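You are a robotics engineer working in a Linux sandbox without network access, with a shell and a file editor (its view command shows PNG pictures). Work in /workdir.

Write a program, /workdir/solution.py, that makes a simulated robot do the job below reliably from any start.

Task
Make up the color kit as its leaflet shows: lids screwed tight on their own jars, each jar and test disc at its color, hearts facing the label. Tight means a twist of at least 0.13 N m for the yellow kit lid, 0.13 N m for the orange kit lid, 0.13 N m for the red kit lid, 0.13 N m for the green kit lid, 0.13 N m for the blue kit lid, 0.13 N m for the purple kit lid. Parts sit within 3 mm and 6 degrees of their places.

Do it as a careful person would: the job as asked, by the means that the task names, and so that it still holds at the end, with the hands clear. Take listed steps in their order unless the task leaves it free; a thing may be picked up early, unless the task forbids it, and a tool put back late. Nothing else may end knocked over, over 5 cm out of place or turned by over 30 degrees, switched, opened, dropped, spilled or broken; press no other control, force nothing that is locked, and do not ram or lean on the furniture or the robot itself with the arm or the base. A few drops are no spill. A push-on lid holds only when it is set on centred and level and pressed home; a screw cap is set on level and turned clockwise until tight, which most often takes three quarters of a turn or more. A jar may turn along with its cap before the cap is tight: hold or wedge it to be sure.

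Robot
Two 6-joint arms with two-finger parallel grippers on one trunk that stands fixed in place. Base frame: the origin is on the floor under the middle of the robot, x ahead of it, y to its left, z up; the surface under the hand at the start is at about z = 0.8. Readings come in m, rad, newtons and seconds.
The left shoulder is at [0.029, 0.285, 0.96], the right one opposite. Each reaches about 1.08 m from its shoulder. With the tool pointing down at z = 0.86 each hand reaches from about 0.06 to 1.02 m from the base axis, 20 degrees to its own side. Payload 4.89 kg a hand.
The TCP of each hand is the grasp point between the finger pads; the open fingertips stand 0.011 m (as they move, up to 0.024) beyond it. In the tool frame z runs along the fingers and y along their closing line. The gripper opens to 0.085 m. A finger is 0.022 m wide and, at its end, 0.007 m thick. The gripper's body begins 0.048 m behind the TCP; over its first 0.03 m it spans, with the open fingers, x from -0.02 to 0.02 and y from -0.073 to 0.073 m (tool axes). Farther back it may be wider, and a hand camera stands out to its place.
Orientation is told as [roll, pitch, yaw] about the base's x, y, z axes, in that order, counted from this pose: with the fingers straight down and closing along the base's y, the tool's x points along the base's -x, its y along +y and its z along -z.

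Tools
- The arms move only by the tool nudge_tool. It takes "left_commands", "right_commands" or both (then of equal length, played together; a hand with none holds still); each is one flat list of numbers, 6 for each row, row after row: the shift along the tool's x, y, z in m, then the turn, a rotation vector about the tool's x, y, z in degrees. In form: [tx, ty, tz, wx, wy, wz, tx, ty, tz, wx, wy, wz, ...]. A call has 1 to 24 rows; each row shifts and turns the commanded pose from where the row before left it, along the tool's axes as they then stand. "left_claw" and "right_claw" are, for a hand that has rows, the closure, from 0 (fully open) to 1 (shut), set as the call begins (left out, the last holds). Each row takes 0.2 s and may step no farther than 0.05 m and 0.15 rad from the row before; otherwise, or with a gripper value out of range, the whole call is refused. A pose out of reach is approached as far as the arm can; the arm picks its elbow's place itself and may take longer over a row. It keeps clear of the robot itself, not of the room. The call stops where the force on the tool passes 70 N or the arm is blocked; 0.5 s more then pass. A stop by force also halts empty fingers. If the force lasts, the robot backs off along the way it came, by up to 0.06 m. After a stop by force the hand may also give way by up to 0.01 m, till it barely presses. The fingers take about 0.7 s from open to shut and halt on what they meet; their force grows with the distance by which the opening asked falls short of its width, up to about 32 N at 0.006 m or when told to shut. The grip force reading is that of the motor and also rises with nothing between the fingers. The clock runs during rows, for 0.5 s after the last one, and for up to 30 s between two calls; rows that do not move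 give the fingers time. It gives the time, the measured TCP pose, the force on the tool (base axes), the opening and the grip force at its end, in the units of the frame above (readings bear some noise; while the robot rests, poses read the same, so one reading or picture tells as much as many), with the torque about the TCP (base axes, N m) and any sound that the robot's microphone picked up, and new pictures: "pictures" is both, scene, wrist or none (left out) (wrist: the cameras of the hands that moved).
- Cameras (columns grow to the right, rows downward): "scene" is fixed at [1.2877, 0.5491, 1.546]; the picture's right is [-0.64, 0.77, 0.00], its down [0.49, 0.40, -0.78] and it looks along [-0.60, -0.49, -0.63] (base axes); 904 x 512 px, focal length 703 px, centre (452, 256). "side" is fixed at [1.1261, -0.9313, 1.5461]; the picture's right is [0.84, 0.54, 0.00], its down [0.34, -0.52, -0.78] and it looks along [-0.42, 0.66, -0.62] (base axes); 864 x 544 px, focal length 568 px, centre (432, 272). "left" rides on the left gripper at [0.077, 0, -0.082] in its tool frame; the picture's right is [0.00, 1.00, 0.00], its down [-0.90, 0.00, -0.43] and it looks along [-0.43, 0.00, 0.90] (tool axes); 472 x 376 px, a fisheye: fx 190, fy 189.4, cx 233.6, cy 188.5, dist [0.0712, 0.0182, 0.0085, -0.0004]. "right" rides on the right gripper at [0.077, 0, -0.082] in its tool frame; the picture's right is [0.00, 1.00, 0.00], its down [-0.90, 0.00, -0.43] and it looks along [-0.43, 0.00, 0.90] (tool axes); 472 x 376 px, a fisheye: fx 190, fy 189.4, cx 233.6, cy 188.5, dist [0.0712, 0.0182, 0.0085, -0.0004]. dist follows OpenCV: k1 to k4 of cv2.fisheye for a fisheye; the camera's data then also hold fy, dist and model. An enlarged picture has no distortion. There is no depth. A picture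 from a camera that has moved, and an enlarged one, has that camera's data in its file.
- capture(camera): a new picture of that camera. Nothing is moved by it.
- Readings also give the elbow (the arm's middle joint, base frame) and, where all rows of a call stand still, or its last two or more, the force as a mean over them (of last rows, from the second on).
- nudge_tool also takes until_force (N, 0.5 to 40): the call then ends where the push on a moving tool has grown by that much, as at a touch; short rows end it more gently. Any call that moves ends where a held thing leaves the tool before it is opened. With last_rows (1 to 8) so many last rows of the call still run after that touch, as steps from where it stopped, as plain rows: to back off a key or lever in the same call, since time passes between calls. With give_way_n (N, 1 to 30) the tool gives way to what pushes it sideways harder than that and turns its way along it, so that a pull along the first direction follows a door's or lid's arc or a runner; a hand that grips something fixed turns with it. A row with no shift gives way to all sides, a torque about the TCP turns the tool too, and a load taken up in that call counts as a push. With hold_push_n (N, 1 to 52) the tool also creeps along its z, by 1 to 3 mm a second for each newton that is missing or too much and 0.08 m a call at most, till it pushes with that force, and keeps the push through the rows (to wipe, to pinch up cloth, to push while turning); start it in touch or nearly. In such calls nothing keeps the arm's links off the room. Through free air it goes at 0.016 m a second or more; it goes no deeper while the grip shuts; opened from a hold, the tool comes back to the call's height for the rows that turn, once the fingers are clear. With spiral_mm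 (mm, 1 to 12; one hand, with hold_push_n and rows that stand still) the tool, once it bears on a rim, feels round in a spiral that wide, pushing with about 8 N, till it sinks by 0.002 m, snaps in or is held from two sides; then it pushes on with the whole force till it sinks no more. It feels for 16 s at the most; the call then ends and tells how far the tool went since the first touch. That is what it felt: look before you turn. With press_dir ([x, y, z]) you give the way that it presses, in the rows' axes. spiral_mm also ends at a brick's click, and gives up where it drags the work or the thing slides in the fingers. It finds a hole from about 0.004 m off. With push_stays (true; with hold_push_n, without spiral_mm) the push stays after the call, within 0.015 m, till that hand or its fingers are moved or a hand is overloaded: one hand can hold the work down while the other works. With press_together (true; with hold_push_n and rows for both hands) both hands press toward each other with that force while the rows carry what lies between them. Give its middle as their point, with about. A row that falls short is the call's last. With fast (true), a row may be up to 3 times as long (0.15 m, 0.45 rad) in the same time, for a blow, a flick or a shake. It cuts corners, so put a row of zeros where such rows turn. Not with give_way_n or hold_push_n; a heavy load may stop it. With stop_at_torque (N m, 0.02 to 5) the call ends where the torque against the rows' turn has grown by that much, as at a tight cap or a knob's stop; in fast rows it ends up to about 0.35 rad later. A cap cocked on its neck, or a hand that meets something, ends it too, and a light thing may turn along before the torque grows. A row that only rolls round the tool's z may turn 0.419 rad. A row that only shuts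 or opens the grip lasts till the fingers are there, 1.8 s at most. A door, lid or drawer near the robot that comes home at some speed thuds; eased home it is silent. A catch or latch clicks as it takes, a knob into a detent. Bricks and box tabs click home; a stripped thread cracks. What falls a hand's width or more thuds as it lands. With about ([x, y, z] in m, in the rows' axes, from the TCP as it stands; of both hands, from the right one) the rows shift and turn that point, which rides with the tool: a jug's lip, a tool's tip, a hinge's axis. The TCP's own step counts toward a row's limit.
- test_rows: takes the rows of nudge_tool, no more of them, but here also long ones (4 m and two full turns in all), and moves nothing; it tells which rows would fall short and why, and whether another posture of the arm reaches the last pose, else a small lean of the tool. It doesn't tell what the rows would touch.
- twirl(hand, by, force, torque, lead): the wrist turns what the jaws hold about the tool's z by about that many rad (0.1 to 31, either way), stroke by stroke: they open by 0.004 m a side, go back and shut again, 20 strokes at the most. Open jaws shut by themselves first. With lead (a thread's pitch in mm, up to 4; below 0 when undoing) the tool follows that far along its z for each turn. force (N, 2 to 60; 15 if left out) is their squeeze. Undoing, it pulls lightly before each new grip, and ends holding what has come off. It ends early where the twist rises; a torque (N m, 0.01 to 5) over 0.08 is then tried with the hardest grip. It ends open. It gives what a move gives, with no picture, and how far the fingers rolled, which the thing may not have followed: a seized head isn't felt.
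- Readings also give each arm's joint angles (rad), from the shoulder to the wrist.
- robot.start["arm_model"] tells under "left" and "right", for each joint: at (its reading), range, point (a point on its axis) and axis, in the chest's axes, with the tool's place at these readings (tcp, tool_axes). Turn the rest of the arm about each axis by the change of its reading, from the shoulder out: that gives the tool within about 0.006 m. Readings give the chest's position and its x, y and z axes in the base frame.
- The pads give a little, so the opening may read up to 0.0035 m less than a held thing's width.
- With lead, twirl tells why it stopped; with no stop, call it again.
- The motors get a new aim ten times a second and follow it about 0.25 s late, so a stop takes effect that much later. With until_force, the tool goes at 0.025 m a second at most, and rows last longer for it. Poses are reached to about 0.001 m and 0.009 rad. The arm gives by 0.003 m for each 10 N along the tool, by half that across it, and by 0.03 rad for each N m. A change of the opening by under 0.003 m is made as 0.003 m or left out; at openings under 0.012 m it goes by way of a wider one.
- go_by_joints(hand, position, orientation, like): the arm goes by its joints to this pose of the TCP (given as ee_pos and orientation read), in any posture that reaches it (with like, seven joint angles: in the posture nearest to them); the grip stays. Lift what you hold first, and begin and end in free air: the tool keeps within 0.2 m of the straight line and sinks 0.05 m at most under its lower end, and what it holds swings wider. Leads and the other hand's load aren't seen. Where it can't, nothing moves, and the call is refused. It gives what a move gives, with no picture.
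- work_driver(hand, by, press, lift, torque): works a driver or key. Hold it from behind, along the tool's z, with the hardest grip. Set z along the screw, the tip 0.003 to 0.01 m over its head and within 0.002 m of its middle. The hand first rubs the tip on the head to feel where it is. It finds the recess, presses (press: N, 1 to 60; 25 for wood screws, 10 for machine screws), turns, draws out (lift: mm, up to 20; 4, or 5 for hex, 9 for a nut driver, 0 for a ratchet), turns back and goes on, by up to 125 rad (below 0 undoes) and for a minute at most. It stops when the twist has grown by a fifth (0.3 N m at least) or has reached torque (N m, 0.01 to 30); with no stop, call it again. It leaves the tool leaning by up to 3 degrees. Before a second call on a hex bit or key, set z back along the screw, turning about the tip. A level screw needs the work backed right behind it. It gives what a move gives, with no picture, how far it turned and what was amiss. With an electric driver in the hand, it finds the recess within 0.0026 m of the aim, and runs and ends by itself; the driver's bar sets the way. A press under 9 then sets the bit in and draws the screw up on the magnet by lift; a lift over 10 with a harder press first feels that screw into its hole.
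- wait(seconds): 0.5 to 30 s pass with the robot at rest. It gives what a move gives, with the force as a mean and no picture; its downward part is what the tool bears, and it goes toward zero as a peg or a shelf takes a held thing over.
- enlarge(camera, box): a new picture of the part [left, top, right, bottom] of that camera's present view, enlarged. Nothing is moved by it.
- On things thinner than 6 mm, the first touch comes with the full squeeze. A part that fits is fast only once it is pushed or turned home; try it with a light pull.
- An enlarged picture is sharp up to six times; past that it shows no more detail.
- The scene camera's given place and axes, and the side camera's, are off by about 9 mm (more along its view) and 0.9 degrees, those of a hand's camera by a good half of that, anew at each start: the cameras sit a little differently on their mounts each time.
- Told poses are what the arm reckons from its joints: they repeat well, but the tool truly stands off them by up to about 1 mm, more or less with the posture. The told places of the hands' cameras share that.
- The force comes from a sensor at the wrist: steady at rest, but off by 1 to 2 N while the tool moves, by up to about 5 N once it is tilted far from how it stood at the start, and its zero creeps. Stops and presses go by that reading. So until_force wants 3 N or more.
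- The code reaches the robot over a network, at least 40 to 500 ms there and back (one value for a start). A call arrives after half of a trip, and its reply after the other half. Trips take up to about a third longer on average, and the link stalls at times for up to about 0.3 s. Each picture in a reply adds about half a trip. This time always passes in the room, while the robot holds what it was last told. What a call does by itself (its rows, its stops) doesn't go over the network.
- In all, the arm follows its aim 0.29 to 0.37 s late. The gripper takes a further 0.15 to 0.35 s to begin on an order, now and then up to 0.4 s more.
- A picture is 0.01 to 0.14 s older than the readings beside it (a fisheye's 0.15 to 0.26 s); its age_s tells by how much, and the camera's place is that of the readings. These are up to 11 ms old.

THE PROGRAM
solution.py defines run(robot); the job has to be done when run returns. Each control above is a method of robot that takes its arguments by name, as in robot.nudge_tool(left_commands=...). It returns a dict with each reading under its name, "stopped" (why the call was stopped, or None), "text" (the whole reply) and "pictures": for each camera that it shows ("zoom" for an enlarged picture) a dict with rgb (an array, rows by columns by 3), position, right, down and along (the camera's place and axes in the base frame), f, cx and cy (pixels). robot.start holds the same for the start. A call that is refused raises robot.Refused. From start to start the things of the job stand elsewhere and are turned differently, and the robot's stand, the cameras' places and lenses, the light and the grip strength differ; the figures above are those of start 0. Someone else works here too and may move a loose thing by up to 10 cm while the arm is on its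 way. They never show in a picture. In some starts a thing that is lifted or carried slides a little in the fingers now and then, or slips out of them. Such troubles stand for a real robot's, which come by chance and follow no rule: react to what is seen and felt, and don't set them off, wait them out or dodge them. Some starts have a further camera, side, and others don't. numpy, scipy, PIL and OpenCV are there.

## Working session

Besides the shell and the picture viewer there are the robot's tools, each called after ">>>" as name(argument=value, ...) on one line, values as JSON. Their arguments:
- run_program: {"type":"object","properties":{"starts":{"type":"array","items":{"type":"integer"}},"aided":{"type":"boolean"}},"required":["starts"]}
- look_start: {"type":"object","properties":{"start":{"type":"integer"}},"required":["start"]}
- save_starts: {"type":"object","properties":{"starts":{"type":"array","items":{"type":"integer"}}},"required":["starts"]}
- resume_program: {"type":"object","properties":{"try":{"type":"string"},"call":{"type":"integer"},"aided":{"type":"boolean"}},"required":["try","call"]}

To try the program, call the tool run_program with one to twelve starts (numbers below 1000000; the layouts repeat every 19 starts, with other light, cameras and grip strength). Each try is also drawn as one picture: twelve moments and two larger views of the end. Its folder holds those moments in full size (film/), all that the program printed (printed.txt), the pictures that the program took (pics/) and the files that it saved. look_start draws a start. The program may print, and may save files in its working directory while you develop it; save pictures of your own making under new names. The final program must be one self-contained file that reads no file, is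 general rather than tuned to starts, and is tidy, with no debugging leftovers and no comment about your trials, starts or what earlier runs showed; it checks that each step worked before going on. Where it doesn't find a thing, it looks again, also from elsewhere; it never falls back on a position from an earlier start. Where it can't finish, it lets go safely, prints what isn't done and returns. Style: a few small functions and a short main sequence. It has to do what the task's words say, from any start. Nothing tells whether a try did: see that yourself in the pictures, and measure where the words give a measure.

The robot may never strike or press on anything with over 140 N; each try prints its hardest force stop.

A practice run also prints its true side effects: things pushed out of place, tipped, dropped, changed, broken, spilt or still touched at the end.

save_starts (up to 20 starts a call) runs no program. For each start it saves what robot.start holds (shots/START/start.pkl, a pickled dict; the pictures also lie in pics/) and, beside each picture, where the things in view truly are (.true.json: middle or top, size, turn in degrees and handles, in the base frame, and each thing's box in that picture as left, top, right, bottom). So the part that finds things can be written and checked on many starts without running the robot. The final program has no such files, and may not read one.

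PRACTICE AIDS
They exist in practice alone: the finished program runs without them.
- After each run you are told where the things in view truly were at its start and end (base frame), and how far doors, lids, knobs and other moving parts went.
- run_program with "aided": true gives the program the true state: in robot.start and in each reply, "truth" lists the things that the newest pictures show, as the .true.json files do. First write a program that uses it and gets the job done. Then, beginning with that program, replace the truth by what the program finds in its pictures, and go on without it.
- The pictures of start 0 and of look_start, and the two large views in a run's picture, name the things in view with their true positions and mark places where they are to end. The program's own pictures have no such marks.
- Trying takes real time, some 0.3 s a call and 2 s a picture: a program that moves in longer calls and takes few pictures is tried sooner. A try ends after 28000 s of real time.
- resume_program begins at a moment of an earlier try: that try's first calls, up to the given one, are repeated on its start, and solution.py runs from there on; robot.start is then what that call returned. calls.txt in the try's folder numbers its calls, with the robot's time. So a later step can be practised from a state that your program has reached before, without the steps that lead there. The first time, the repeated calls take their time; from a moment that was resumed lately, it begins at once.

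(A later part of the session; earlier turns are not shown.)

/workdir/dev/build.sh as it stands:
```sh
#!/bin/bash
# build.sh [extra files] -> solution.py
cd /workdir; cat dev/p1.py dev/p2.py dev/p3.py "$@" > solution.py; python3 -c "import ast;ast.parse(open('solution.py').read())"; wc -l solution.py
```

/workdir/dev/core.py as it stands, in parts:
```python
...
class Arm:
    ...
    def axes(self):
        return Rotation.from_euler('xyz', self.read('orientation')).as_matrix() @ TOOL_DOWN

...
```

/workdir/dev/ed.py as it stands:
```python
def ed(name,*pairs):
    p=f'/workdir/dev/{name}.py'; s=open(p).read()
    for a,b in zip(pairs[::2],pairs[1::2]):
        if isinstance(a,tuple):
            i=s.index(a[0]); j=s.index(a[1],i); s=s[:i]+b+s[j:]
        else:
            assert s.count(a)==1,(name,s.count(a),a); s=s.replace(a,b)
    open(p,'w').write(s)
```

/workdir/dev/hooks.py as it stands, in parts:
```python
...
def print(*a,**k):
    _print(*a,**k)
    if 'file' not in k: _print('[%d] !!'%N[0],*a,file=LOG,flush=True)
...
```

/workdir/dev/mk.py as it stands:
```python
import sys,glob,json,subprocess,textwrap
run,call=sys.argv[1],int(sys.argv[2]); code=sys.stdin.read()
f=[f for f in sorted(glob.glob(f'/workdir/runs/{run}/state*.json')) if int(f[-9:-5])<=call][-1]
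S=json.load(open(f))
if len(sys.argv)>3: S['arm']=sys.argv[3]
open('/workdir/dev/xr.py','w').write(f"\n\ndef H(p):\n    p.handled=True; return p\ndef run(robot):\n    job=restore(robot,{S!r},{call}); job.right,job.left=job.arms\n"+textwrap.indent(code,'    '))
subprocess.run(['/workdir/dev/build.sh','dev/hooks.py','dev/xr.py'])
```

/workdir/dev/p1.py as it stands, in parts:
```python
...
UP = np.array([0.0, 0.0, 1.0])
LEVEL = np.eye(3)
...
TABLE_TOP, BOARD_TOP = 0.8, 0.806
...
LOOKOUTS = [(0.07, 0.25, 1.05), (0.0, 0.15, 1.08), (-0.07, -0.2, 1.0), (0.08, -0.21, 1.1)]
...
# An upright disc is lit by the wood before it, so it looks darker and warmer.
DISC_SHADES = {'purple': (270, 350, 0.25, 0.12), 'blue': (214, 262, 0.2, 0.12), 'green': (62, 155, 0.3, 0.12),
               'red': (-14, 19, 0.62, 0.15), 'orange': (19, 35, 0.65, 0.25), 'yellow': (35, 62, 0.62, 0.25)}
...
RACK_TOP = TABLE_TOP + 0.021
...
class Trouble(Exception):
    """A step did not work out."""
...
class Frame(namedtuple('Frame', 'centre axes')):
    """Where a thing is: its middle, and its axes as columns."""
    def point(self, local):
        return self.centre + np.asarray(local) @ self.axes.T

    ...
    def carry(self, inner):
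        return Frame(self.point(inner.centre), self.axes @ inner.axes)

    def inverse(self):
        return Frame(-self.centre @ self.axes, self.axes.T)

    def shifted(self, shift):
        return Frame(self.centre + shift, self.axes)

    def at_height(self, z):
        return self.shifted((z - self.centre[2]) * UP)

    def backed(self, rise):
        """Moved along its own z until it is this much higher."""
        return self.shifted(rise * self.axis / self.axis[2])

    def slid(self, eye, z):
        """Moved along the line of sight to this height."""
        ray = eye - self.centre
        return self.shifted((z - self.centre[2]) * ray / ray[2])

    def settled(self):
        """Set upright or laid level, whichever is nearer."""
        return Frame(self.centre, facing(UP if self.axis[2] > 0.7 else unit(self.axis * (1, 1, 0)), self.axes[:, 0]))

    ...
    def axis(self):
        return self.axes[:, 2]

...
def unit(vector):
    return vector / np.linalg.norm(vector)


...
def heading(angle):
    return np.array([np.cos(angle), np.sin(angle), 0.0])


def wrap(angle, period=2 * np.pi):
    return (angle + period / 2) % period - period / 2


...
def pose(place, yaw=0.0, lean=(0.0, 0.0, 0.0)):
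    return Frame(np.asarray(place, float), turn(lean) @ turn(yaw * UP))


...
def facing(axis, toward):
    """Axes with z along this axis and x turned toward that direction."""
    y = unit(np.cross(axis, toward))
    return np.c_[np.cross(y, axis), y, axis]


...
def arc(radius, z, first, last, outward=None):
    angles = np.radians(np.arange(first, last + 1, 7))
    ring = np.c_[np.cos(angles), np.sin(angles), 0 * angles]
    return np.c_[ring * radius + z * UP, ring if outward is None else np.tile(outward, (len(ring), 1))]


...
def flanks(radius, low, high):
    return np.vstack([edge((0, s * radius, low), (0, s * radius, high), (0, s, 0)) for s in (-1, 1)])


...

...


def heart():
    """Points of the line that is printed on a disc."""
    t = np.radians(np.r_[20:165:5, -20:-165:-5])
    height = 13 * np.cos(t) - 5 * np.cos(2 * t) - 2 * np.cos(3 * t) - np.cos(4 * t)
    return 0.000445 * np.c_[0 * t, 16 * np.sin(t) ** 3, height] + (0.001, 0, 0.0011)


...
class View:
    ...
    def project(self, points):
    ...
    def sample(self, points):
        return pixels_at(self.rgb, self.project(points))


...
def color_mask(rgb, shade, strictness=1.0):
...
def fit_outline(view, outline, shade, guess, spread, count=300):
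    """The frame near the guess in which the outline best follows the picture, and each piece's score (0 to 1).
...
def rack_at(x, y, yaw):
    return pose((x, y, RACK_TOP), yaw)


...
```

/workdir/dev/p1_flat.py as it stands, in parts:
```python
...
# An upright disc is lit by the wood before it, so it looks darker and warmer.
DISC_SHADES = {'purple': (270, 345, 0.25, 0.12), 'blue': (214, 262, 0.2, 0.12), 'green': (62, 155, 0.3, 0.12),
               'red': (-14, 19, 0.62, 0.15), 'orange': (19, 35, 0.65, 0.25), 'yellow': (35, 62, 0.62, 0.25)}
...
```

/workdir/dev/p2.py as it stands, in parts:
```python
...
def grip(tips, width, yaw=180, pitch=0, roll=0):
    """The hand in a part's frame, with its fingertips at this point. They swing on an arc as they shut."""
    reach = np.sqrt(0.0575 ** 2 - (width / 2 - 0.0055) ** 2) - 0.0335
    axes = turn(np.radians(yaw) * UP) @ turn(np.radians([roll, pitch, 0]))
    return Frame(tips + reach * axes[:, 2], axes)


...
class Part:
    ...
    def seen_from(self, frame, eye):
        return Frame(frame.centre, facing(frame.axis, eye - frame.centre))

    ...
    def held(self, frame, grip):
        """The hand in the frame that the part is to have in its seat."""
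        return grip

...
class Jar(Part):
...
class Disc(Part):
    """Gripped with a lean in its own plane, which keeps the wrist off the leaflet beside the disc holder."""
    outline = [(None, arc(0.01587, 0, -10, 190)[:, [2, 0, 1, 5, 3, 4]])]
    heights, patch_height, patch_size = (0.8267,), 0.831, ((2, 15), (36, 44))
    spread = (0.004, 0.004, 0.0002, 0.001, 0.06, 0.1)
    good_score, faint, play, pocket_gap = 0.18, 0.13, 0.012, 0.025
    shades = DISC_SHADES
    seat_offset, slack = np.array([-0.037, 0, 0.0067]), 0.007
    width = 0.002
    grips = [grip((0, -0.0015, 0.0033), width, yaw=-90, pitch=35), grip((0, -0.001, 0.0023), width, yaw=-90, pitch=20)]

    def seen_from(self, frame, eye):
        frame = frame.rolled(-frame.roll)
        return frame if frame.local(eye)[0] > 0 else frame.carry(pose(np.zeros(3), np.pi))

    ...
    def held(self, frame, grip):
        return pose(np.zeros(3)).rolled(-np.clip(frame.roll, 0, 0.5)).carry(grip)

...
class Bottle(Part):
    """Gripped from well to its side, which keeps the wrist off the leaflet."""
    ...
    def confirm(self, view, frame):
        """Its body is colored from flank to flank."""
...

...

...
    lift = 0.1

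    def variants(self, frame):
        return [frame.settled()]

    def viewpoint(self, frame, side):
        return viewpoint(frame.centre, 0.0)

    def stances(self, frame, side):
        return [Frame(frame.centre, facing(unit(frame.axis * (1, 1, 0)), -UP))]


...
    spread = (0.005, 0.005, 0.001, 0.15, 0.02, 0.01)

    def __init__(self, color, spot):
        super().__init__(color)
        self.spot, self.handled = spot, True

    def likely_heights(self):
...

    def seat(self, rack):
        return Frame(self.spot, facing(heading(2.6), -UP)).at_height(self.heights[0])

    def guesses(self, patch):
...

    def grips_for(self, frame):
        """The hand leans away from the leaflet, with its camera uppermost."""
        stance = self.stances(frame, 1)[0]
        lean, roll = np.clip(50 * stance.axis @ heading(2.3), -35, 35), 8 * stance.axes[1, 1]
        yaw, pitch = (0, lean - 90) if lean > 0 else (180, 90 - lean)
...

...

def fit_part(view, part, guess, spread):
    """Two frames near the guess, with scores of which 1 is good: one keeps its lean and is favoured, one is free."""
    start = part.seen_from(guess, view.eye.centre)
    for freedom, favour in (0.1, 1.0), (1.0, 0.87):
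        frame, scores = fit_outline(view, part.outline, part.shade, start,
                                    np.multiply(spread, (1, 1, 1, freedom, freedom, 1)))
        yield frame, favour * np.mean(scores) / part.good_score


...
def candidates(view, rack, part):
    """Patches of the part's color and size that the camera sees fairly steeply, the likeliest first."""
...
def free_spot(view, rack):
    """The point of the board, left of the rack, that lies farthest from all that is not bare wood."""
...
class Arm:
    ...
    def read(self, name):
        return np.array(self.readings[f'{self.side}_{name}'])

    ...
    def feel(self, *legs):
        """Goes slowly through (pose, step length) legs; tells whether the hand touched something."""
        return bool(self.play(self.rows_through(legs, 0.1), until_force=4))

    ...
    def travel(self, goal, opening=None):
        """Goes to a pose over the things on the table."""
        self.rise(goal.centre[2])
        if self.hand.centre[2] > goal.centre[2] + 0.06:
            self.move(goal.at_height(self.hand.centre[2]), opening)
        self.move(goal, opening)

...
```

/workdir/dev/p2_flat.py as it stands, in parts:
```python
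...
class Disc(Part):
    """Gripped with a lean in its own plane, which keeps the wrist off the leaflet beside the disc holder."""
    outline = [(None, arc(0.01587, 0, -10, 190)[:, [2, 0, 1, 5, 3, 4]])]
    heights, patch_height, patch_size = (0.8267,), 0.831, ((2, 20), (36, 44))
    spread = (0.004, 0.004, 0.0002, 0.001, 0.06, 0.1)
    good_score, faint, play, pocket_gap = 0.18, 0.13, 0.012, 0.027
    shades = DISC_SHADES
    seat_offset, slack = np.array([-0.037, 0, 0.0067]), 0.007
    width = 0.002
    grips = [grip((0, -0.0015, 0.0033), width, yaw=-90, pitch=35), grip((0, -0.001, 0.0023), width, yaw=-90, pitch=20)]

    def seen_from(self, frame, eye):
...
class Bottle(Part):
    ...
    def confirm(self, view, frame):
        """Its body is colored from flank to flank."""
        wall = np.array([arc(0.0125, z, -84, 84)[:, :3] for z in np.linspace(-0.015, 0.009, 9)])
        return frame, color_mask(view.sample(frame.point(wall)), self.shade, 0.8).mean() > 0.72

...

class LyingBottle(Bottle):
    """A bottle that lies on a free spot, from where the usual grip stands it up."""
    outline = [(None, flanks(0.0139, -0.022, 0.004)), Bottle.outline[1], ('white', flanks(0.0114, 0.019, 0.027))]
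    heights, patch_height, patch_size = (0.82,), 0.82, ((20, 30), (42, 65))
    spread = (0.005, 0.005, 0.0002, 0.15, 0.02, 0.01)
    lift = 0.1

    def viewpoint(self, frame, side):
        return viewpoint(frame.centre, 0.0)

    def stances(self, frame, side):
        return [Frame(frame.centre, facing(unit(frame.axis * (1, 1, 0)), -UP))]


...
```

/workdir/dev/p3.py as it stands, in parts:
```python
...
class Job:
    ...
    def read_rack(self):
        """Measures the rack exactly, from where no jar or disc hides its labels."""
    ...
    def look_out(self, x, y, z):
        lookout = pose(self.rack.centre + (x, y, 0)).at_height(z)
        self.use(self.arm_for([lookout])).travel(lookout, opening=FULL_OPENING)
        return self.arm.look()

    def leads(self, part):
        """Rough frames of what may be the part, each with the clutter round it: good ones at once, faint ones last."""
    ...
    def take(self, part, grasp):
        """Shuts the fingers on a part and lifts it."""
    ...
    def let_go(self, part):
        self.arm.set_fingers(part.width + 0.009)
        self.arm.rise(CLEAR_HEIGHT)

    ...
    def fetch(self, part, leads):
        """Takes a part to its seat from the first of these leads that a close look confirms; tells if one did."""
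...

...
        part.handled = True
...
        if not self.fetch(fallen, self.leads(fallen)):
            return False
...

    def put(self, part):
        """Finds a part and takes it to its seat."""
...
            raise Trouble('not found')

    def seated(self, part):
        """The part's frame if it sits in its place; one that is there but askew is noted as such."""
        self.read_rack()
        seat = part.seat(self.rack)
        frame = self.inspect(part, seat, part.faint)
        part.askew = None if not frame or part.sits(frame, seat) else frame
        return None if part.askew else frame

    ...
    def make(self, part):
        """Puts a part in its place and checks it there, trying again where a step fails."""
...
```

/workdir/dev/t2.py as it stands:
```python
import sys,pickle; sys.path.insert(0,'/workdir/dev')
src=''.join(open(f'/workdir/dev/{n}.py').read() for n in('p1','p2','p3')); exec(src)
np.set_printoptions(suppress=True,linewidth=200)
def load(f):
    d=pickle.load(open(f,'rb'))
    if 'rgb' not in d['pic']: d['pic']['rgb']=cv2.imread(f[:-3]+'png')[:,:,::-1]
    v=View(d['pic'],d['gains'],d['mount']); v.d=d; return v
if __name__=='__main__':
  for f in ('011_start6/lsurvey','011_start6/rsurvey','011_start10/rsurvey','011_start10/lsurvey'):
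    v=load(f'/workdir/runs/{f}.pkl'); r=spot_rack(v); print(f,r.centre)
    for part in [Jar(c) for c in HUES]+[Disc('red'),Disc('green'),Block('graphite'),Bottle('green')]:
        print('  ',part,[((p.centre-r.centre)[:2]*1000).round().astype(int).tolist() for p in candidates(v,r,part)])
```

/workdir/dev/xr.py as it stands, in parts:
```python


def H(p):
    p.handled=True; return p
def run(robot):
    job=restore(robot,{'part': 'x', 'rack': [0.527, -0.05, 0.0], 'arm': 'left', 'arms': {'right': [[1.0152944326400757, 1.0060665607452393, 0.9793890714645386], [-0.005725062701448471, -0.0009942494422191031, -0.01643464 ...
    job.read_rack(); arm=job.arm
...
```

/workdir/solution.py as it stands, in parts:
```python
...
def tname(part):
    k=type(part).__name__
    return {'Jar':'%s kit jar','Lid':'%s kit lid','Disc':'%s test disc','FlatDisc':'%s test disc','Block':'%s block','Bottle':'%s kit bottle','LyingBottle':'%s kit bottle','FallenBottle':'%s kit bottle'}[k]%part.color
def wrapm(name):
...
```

View /workdir/v/m.png

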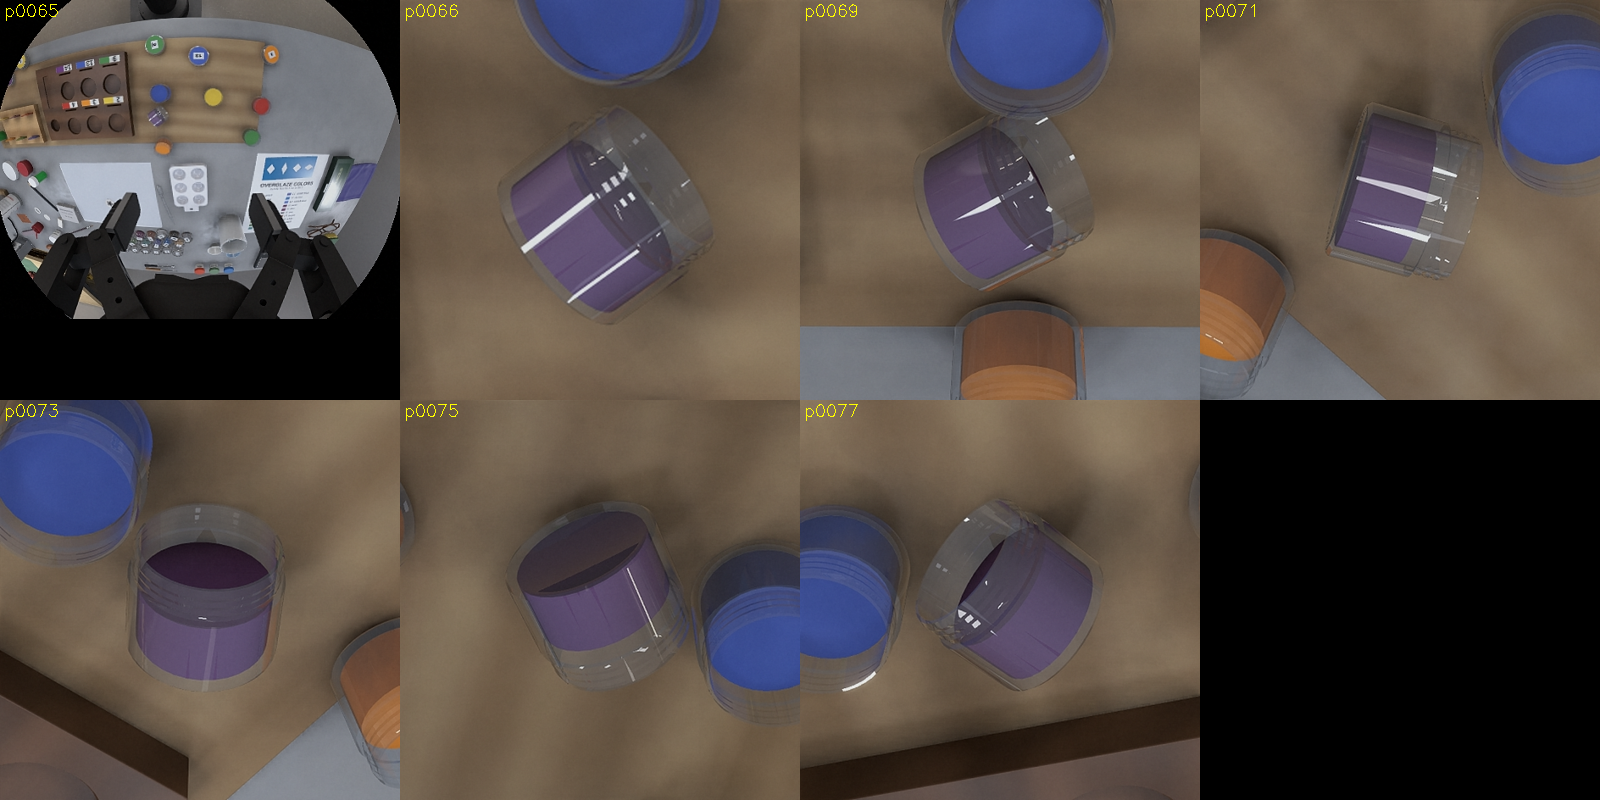

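```bash
cd /workdir/dev; python3 - <<'E'
from ed import ed
s=open('p2.py').read()
a=s.index('class LyingBottle(Bottle):'); b=s.index('def fit_part(')
s=s[:a]+'''class Lying(Part):
    """A part that lies on a free spot, from where a grip from well to its side stands it up."""
    spread, held_spread = (0.005, 0.005, 0.0002, 0.15, 0.02, 0.01), None
    lift = 0.1

    def variants(self, frame):
        return [frame.settled()]

    def viewpoint(self, frame, side):
        return viewpoint(frame.centre, 0.0)

    def stances(self, frame, side):
        return [Frame(frame.centre, facing(unit(frame.axis * (1, 1, 0)), -UP))]


class Fallen(Lying):
    """A part that lies anywhere. It is first laid on a free spot, with its top toward the left arm."""
    spread = (0.005, 0.005, 0.001, 0.15, 0.02, 0.01)

    def __init__(self, color, spot):
        super().__init__(color)
        self.spot, self.handled = spot, True

    def likely_heights(self):
        """On the board, the table or the rack."""
        return [self.heights[0] + top - BOARD_TOP for top in (BOARD_TOP, TABLE_TOP, RACK_TOP)]

    def seat(self, rack):
        return Frame(self.spot, facing(heading(2.6), -UP)).at_height(self.heights[0])

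    def guesses(self, patch):
        ways = self.patch_axes @ patch.axes.T
        return [Frame(patch.centre + 0.006 * way, facing(way, -UP)) for way in np.vstack([ways, -ways])]

    def grips_for(self, frame):
        """The hand leans away from the leaflet, with its camera uppermost."""
        stance = self.stances(frame, 1)[0]
        lean, roll = np.clip(50 * stance.axis @ heading(2.3), -35, 35), 8 * stance.axes[1, 1]
        yaw, pitch = (0, lean - 90) if lean > 0 else (180, 90 - lean)
        return [pose(np.zeros(3), -np.radians(roll)).carry(grip(self.tips, self.width, yaw, pitch))]


class LyingBottle(Lying, Bottle):
    outline = [(None, flanks(0.0139, -0.022, 0.004)), Bottle.outline[1], ('white', flanks(0.0114, 0.019, 0.027))]
    heights, patch_height, patch_size = (0.82,), 0.82, ((20, 30), (42, 65))


class FallenBottle(Fallen, LyingBottle):
    patch_axes, tips = LEVEL[1:2], (0.0025, 0, -0.006)

    def viewpoint(self, frame, side):
        return self.stances(frame, side)[0].carry(self.grips_for(frame)[0]).backed(0.08)


class LyingJar(Lying, Jar):
    outline = [(None, flanks(0.0163, -0.011, 0.001)), (None, arc(0.0163, -0.012, -56, 56, -UP)),
               (None, arc(0.0163, 0.0022, -56, 56, UP))]
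    heights, patch_height, patch_size = (0.8244,), 0.828, ((10, 20), (38, 46))
    good_score = 0.3
    grips = [grip((0.006, 0, 0.003), Jar.width, pitch=52)]

    def seat(self, rack):
        return super().seat(rack).carry(pose(np.zeros(3), np.pi / 2))

    def variants(self, frame):
        """Its paint looks alike from both ends."""
        return [frame.settled(), frame.settled().carry(pose((0, 0, -0.01), lean=(np.pi, 0, 0)))]

    def viewpoint(self, frame, side):
        return viewpoint(frame.centre, wrap(np.arctan2(*frame.axis[1::-1]) + np.pi / 2, np.pi))

    def confirm(self, view, frame):
        """Its paint reaches from flank to flank, and the empty glass beyond it grays the wood."""
        paint, glass = (view.sample(frame.point(wall(0.016, *ends))) for ends in ((-0.01, 0), (0.005, 0.012)))
        gray = np.interp(np.median(cv2.cvtColor(glass, cv2.COLOR_RGB2HSV)[..., 1]), (0.15, 0.45), (1, 0))
        return frame, gray * (color_mask(paint, self.shade, 0.8).mean() > 0.6)


class FallenJar(Fallen, LyingJar):
    patch_axes, tips = LEVEL[:2], (0.004, 0, -0.004)

    def viewpoint(self, frame, side):
        return LyingJar.viewpoint(self, frame, side)


'''+s[b:]
open('p2.py','w').write(s)
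ed('p2',"""        wall = np.array([arc(0.0125, z, -84, 84)[:, :3] for z in np.linspace(-0.015, 0.009, 9)])
        return frame, color_mask(view.sample(frame.point(wall)), self.shade, 0.8).mean() > 0.72""",
"""        return frame, color_mask(view.sample(frame.point(wall(0.0125, -0.015, 0.009))), self.shade, 0.8).mean() > 0.72""",
"((2, 20), (36, 44))","((2, 15), (36, 44))")
ed('p1',"def heart():",'''def wall(radius, low, high):
    """Points of that half of a round wall which faces the eye."""
    return np.array([arc(radius, z, -84, 84)[:, :3] for z in np.linspace(low, high, 9)])


def heart():''',"'purple': (270, 345,","'purple': (270, 350,")
s=open('p3.py').read()
a=s.index('    def stand_up('); b=s.index('    def seated(')
s=s[:a]+'''    def stand_up(self, part):
        """Takes a jar or bottle that lies to its seat, by way of a free spot; tells whether it was found."""
        anywhere, on_spot = (FallenJar, LyingJar) if isinstance(part, Jar) else (FallenBottle, LyingBottle)
        part.handled = True
        fallen = anywhere(part.color, free_spot(self.look_out(*LOOKOUTS[0]), self.rack))
        if not self.fetch(fallen, self.leads(fallen)):
            return False
        return self.fetch(on_spot(part.color), [(fallen.seat(self.rack), [])])

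    def put(self, part):
        """Finds a part and takes it to its seat."""
        if not (self.fetch(part, self.leads(part)) or isinstance(part, (Jar, Bottle)) and self.stand_up(part)):
            raise Trouble('not found')

'''+s[b:]
open('p3.py','w').write(s)
E
sed -i "s/'FlatDisc':'%s test disc',/'FallenJar':'%s kit jar','LyingJar':'%s kit jar',/" hooks.py
cat > t60.py <<'E'
from t2 import *
V=lambda n:load(f'/workdir/runs/030_start63/p{n:04d}.pkl')
rack=rack_at(0.527,-0.05,0); part=FallenJar('purple',np.zeros(3)); C=candidates(V(65),rack,part); print([c.centre.round(3) for c in C])
def sight(view,part,guesses,heights=None):
    if heights: guesses=[g.slid(view.eye.centre,z) for g in guesses for z in heights]
    F=[]
    for g in guesses:
        for f,s in fit_part(view,part,g,part.spread): F.append((f,s,part.confirm(view,f)[1]))
    F.sort(key=lambda x:-x[1]*x[2]); return F
def show(F):
    for f,s,k in F: print('   ',(f.centre*1000).round(1),np.degrees(np.arctan2(*f.axis[1::-1])).round(),f.axis[2].round(2),round(s,2),round(k,2))
c=min(C,key=lambda c:np.linalg.norm(c.centre-(0.57,0.126,0.82)))
F=sight(V(66),part,part.guesses(c),part.likely_heights()); show(F[:8]); g=F[0][0]
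for n in (69,71,73,75,77):
    print(n); F=sight(V(n),part,part.variants(g),part.likely_heights()); show(F[:2]+[x for x in F if x[0].axis@F[0][0].axis<0][:1])
E
python3 t60.py
```

```text
[array([0.576, 0.12 , 0.828]), array([ 0.456, -0.083,  0.828])]
    [571.7 123.6 819.7] 124.0 -0.05 0.84 1.0
    [571.2 124.3 822. ] 124.0 -0.05 0.8 1.0
    [571.8 123.2 818.8] 125.0 -0.0 0.8 1.0
    [571.1 124.3 822. ] 125.0 -0.0 0.74 1.0
    [568.1 130.2 839.8] 126.0 0.0 0.49 1.0
    [568.1 130.3 839.8] 126.0 0.01 0.43 1.0
    [577.1 115.4 820. ] -56.0 0.05 0.82 0.28
    [576.7 116.1 822.2] -56.0 0.05 0.8 0.28
69
    [567.8 125.9 826.9] 123.0 0.01 0.71 1.0
    [567.9 125.8 826.9] 122.0 0.0 0.62 1.0
    [573.2 117.6 826.8] -57.0 -0.01 0.7 0.26
71
    [574.8 128.9 817.5] 123.0 0.01 0.54 1.0
    [574.3 128.7 818.2] 123.0 0.02 0.48 1.0
    [580.1 120.7 817.4] -57.0 -0.01 0.54 0.35
73
    [572.2 123.6 820.9] 124.0 -0.0 1.26 1.0
    [571.1 125.  822.9] 124.0 -0.0 1.15 1.0
    [577.7 115.4 820.9] -56.0 0.0 1.23 0.32
75
    [577.6 105.6 837.8] -55.0 0.01 0.73 0.79
    [571.9 113.6 837.8] 125.0 -0.01 0.73 0.76
    [571.9 113.6 837.8] 125.0 -0.01 0.73 0.76
77
    [570.4 124.  823. ] 126.0 -0.03 0.47 1.0
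    [570.4 125.  823.7] 123.0 -0.0 0.47 1.0
    [576.1 116.  823.3] -55.0 0.03 0.47 0.29
```

```bash
cd /workdir/dev; cat > t61.py <<'E'
from t2 import *
V=lambda n:load(f'/workdir/runs/030_start63/p{n:04d}.pkl')
part=FallenJar('purple',np.zeros(3)); true=Frame(np.array([0.570,0.126,0.8244]),facing(heading(np.radians(122)),-UP)); ims=[]
for R,lo,hi in ((0.0163,-0.012,0.0022),(0.0157,-0.012,0.0022),(0.0157,-0.0125,0.0022),(0.0157,-0.013,0.0022),(0.0157,-0.0115,0.0022)):
  o=[(None, flanks(R, lo+0.001, hi-0.001)), (None, arc(R, lo, -56, 56, -UP)),(None, arc(R, hi, -56, 56, UP))]; print(R,lo)
  for n in (66,69,71,73,75,77):
    v=V(n); f,s=fit_outline(v,o,part.shade,part.seen_from(true,v.eye.centre),(0.004,0.004,0.0002,0.1,0.002,0.001)); print('  ',n,(f.centre*1000).round(1),np.round(s,2))
    if (R,lo)==(0.0157,-0.012):
        im=np.ascontiguousarray((v.rgb[:,:,::-1]*255).astype(np.uint8))
        for _,r in o:
            for u in v.project(f.point(r[:,:3])): cv2.circle(im,tuple(map(int,u)),2,(0,255,255),-1)
        ims.append(cv2.resize(im,(400,400)))
cv2.imwrite('/workdir/v/m.png',np.vstack([np.hstack(ims[:3]),np.hstack(ims[3:])]))
E
python3 t61.py
```

```text
0.0163 -0.012
   66 [570.6 125.5 824.5] [0.16 0.23 0.29]
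   69 [570.5 125.8 824.8] [0.   0.26 0.27]
   71 [571.  124.8 824.1] [ 0.12  0.38 -0.  ]
   73 [570.4 125.9 824.1] [0.11 0.44 0.4 ]
   75 [571.4 124.7 824.1] [ 0.06  0.47 -0.  ]
   77 [570.4 125.6 824.4] [ 0.06  0.32 -0.04]
0.0157 -0.012
   66 [570.6 125.5 824.5] [0.36 0.14 0.26]
   69 [571.3 125.6 824.6] [0.07 0.3  0.24]
   71 [571.3 125.1 824.4] [ 0.16  0.33 -0.  ]
   73 [570.3 125.5 824.6] [0.13 0.47 0.42]
   75 [571.3 125.  824.4] [ 0.21  0.49 -0.01]
   77 [570.5 125.1 824.5] [ 0.17  0.35 -0.  ]
0.0157 -0.0125
   66 [570.6 125.5 824.5] [0.34 0.34 0.29]
   69 [570.2 125.6 824.3] [-0.01  0.29  0.23]
   71 [572.2 126.5 824.6] [0.04 0.44 0.06]
   73 [570.6 125.9 824.4] [0.17 0.47 0.45]
   75 [571.  125.5 824.5] [0.21 0.5  0.12]
   77 [570.1 125.5 824.6] [0.17 0.34 0.12]
0.0157 -0.013
   66 [570.5 125.6 824.4] [0.33 0.33 0.29]
   69 [570.8 126.  824.2] [0.09 0.28 0.3 ]
   71 [572.  126.9 824.6] [0.05 0.43 0.1 ]
   73 [570.6 126.  824.3] [0.13 0.42 0.44]
   75 [570.7 125.9 824.6] [0.21 0.5  0.33]
   77 [569.9 125.6 824.4] [0.17 0.34 0.15]
0.0157 -0.0115
   66 [571.3 124.4 824.4] [0.39 0.33 0.01]
   69 [571.8 125.3 824.5] [0.06 0.3  0.14]
   71 [571.5 124.6 824.4] [ 0.15  0.33 -0.  ]
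   73 [570.3 125.5 824.6] [0.09 0.25 0.43]
   75 [571.6 124.6 824.4] [ 0.22  0.5  -0.01]
   77 [569.9 125.6 824.5] [ 0.17 -0.    0.16]
```

View /workdir/v/m.png

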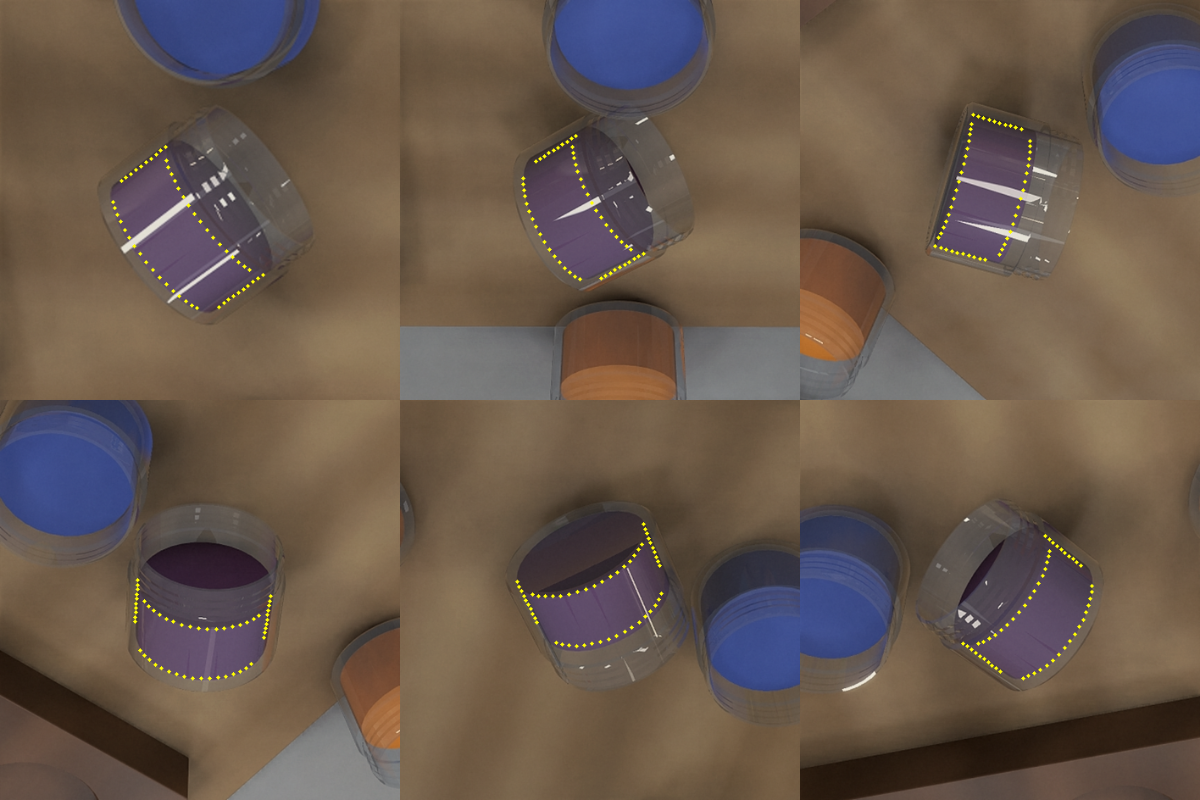

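```bash
cd /workdir/dev; cat > t62.py <<'E'
from t2 import *
V=lambda n:load(f'/workdir/runs/030_start63/p{n:04d}.pkl')
part=FallenJar('purple',np.zeros(3)); true=Frame(np.array([0.5704,0.1256,0.8244]),facing(heading(np.radians(123)),-UP))
for R,lo,hi in ((0.016,-0.012,0.0035),(0.0159,-0.0118,0.004),(0.0157,-0.0118,0.003)):
  o=[(None, flanks(R, lo+0.001, hi-0.002)), (None, arc(R, lo, -56, 56, -UP)),(None, arc(R, hi, -56, 56, UP))]; print(R,lo,hi)
  for n in (66,69,71,73,75,77):
    v=V(n); f,s=fit_outline(v,o,part.shade,part.seen_from(true,v.eye.centre),(0.004,0.004,0.0002,0.1,0.002,0.001)); print('  ',n,(f.centre*1000).round(1),np.round(s,2))
for n in (66,69,71,73,75,77):
    v=V(n); out=[]
    for f in (true,true.carry(pose((0,0,-0.0085),lean=(np.pi,0,0)))):
        f=part.seen_from(f,v.eye.centre)
        for P in (flanks(0.0155,0.008,0.013)[None,:,:3],wall(0.0165,0.009,0.013)): out.append(np.median(cv2.cvtColor(v.sample(f.point(P)),cv2.COLOR_RGB2HSV)[...,1]).round(2))
    print(n,np.array(out))
E
python3 t62.py
```

```text
0.016 -0.012 0.0035
   66 [570.9 124.7 824.3] [0.44 0.19 0.29]
   69 [572.3 125.7 824.3] [0.03 0.19 0.31]
   71 [571.8 125.5 824.4] [0.03 0.34 0.02]
   73 [570.8 125.2 824.2] [0.29 0.4  0.41]
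   75 [571.1 124.7 824.5] [0.11 0.48 0.31]
   77 [570.6 125.  824.4] [0.08 0.3  0.11]
0.0159 -0.0118 0.004
   66 [571.2 124.2 824.4] [0.43 0.01 0.28]
   69 [571.8 125.6 824.5] [0.04 0.29 0.06]
   71 [573.  125.8 824.2] [0.04 0.23 0.07]
   73 [570.4 125.8 824.8] [0.28 0.48 0.13]
   75 [571.2 124.4 824.5] [0.11 0.48 0.3 ]
   77 [570.7 125.4 824.7] [0.09 0.33 0.1 ]
0.0157 -0.0118 0.003
   66 [571.  124.9 824.5] [0.38 0.34 0.26]
   69 [571.2 125.3 824.3] [0.1  0.31 0.31]
   71 [572.4 126.4 824.6] [0.05 0.32 0.09]
   73 [570.7 125.  824.4] [0.15 0.47 0.45]
   75 [571.3 125.  824.5] [0.21 0.48 0.23]
   77 [570.5 124.8 824.6] [0.16 0.33 0.14]
66 [0.23 0.11 0.36 0.37]
69 [0.17 0.11 0.37 0.38]
71 [0.17 0.23 0.35 0.35]
73 [0.17 0.12 0.26 0.37]
75 [0.1  0.22 0.35 0.21]
77 [0.25 0.12 0.28 0.37]
```

```bash
cd /workdir/dev; python3 - <<'E'
from ed import ed
s=open('p2.py').read()
a=s.index('class LyingJar('); b=s.index('def fit_part(')
s=s[:a]+'''class LyingJar(Lying, Jar):
    outline = [(None, flanks(0.0157, -0.011, 0.001)), (None, arc(0.0157, -0.0118, -56, 56, -UP)),
               (None, arc(0.0157, 0.003, -56, 56, UP))]
    heights, patch_height, patch_size = (0.8244,), 0.828, ((10, 20), (38, 46))
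    good_score = 0.15
    grips = [grip((0.006, 0, 0.003), Jar.width, pitch=52)]

    def seat(self, rack):
        return super().seat(rack).carry(pose(np.zeros(3), np.pi / 2))

    def variants(self, frame):
        """Its paint looks alike from both ends."""
        return [frame.settled(), frame.settled().carry(pose((0, 0, -0.009), lean=(np.pi, 0, 0)))]

    def confirm(self, view, frame):
        """Its paint reaches from flank to flank, and the empty glass beyond it grays the wood."""
        paint, *glass = (view.sample(frame.point(points)) for points in (
            wall(0.0157, -0.01, 0), wall(0.0165, 0.009, 0.013), flanks(0.0155, 0.008, 0.013)[None, :, :3]))
        saturation = np.mean([np.median(cv2.cvtColor(rgb, cv2.COLOR_RGB2HSV)[..., 1]) for rgb in glass])
        return frame, np.interp(saturation, (0.2, 0.5), (1, 0)) * (color_mask(paint, self.shade, 0.8).mean() > 0.6)


class FallenJar(Fallen, LyingJar):
    patch_axes, tips = LEVEL[:2], (0.004, 0, -0.004)


'''+s[b:]
open('p2.py','w').write(s)
E
python3 t60.py | cut -c1-70 | sed -n '1,4p;10,40p'
cd /workdir; python3 dev/mk.py 029_start63 57 left <<'E'
job.read_rack(); arm=job.arm
part=H(Jar('purple')); job.make(part); print(part,part.done)
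def lay(color,yaw,dx):
    part=Jar(color); normal=job.transfer
    def transfer(part,grasp,held):
        c=grasp.carry(held.inverse()).centre; g=grip((0.006,0,0.003),0.037,pitch=52); G=pose(c,-np.pi/2).carry(g)
        arm.travel(G.backed(0.07),opening=0.052); job.take(part,G)
        goal=Frame(np.array([0.56+dx,0.27,0.828]),facing(heading(yaw),-UP)).carry(g)
        arm.travel(goal.shifted(0.1*UP)); arm.feel((goal.shifted(0.02*UP),0.004),(goal.shifted(-0.004*UP),0.002)); job.let_go(part)
    job.transfer=transfer; job.put(part); job.transfer=normal
    job.make(part); print(part,part.done)
lay('yellow',0.6,0.0)
lay('red',-1.2,0.0)
E
```

```text
[array([0.576, 0.12 , 0.828]), array([ 0.456, -0.083,  0.828])]
    [570.3 125.3 826.9] 125.0 -0.0 2.26 1.0
    [571.8 123.9 820.9] 125.0 -0.0 2.15 1.0
    [571.9 123.6 820.9] 125.0 -0.03 2.07 1.0
69
    [574.1 125.2 820.9] 125.0 0.0 1.65 1.0
    [574.4 124.8 820.9] 123.0 -0.03 1.47 1.0
    [579.1 118.  820.9] -55.0 -0.0 1.62 0.42
71
    [569.4 123.7 826.9] 123.0 0.02 1.33 1.0
    [574.7 128.7 818.5] 124.0 0.02 1.27 1.0
    [580.  121.9 817.6] -57.0 -0.02 1.37 0.51
73
    [569.6 126.9 826.7] 124.0 0.0 2.67 1.0
    [572.8 122.6 820.9] 124.0 -0.0 2.46 1.0
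    [577.8 115.3 820.9] -55.0 0.0 2.36 0.62
75
    [570.3 129.  820.9] 123.0 0.06 2.02 1.0
    [571.2 123.2 826.9] 124.0 0.01 1.98 1.0
    [576.1 117.1 825.3] -57.0 -0.01 2.3 0.73
77
    [570.2 121.5 820.9] 124.0 -0.02 1.42 1.0
    [570.7 124.9 824.8] 125.0 -0.0 1.41 1.0
    [575.  114.  820.9] -56.0 0.02 1.39 0.47
1285 solution.py
```

>>> resume_program(try="029_start63", call=57, aided=true)

```text
start 63: the program ran to its end; ended at 737 s after 322 calls; force stops 0; side effects: none; picture: runs/031_start63/film.png
truly, at the start (base frame, m): color kit rack middle [0.527, -0.05, 0.813], turned -90.0 degrees; yellow kit jar middle [0.535, 0.23, 0.82], turned 127.0 degrees; yellow test disc middle [0.538, -0.333, 0.826], turned -90.0 degrees; orange kit jar middle [0.637, 0.13, 0.819], turned -96.0 degrees; orange test disc middle [0.598, -0.333, 0.826], turned -90.0 degrees; red kit jar middle [0.548, 0.325, 0.82], turned 156.0 degrees; red test disc middle [0.538, -0.223, 0.826], turned -90.0 degrees; green kit jar middle [0.613, 0.312, 0.82], turned 93.0 degrees; green test disc middle [0.598, -0.278, 0.826], turned -90.0 degrees; blue kit jar middle [0.527, 0.131, 0.82], turned -90.0 degrees; blue test disc middle [0.598, -0.223, 0.826], turned -90.0 degrees; purple kit jar middle [0.625, 0.222, 0.82], turned -163.0 degrees; purple test disc middle [0.538, -0.278, 0.826], turned -90.0 degrees; green kit bottle middle [0.587, -0.398, 0.834], turned -90.0 degrees; graphite block middle [0.487, -0.402, 0.812], turned -87.0 degrees; yellow kit lid middle [0.409, -0.221, 0.808], turned 80.0 degrees
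truly, at the end (base frame, m): color kit rack middle [0.527, -0.05, 0.813], turned -90.0 degrees; yellow kit jar middle [0.58, 0.033, 0.828], turned 127.0 degrees; yellow test disc middle [0.538, -0.333, 0.826], turned -90.0 degrees; orange kit jar middle [0.638, 0.129, 0.819], turned -95.0 degrees; orange test disc middle [0.598, -0.333, 0.826], turned -90.0 degrees; red kit jar middle [0.549, 0.4, 0.818], turned -167.0 degrees; red test disc middle [0.538, -0.223, 0.826], turned -90.0 degrees; green kit jar middle [0.613, 0.312, 0.82], turned 93.0 degrees; green test disc middle [0.598, -0.278, 0.826], turned -90.0 degrees; blue kit jar middle [0.539, 0.111, 0.82], turned -70.0 degrees; blue test disc middle [0.598, -0.223, 0.826], turned -90.0 degrees; purple kit jar middle [0.573, 0.126, 0.824], turned -142.0 degrees; purple test disc middle [0.538, -0.278, 0.826], turned -90.0 degrees; green kit bottle middle [0.587, -0.398, 0.834], turned -90.0 degrees; graphite block middle [0.487, -0.402, 0.812], turned -87.0 degrees; yellow kit lid middle [0.409, -0.221, 0.808], turned 80.0 degrees
purple jar: the fingers did not get it
purple jar: the fingers did not get it
purple jar: the fingers did not get it
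purple jar False
yellow jar True
red jar: the fingers did not get it
red jar: the fingers did not get it
red jar: the fingers did not get it
red jar False
```

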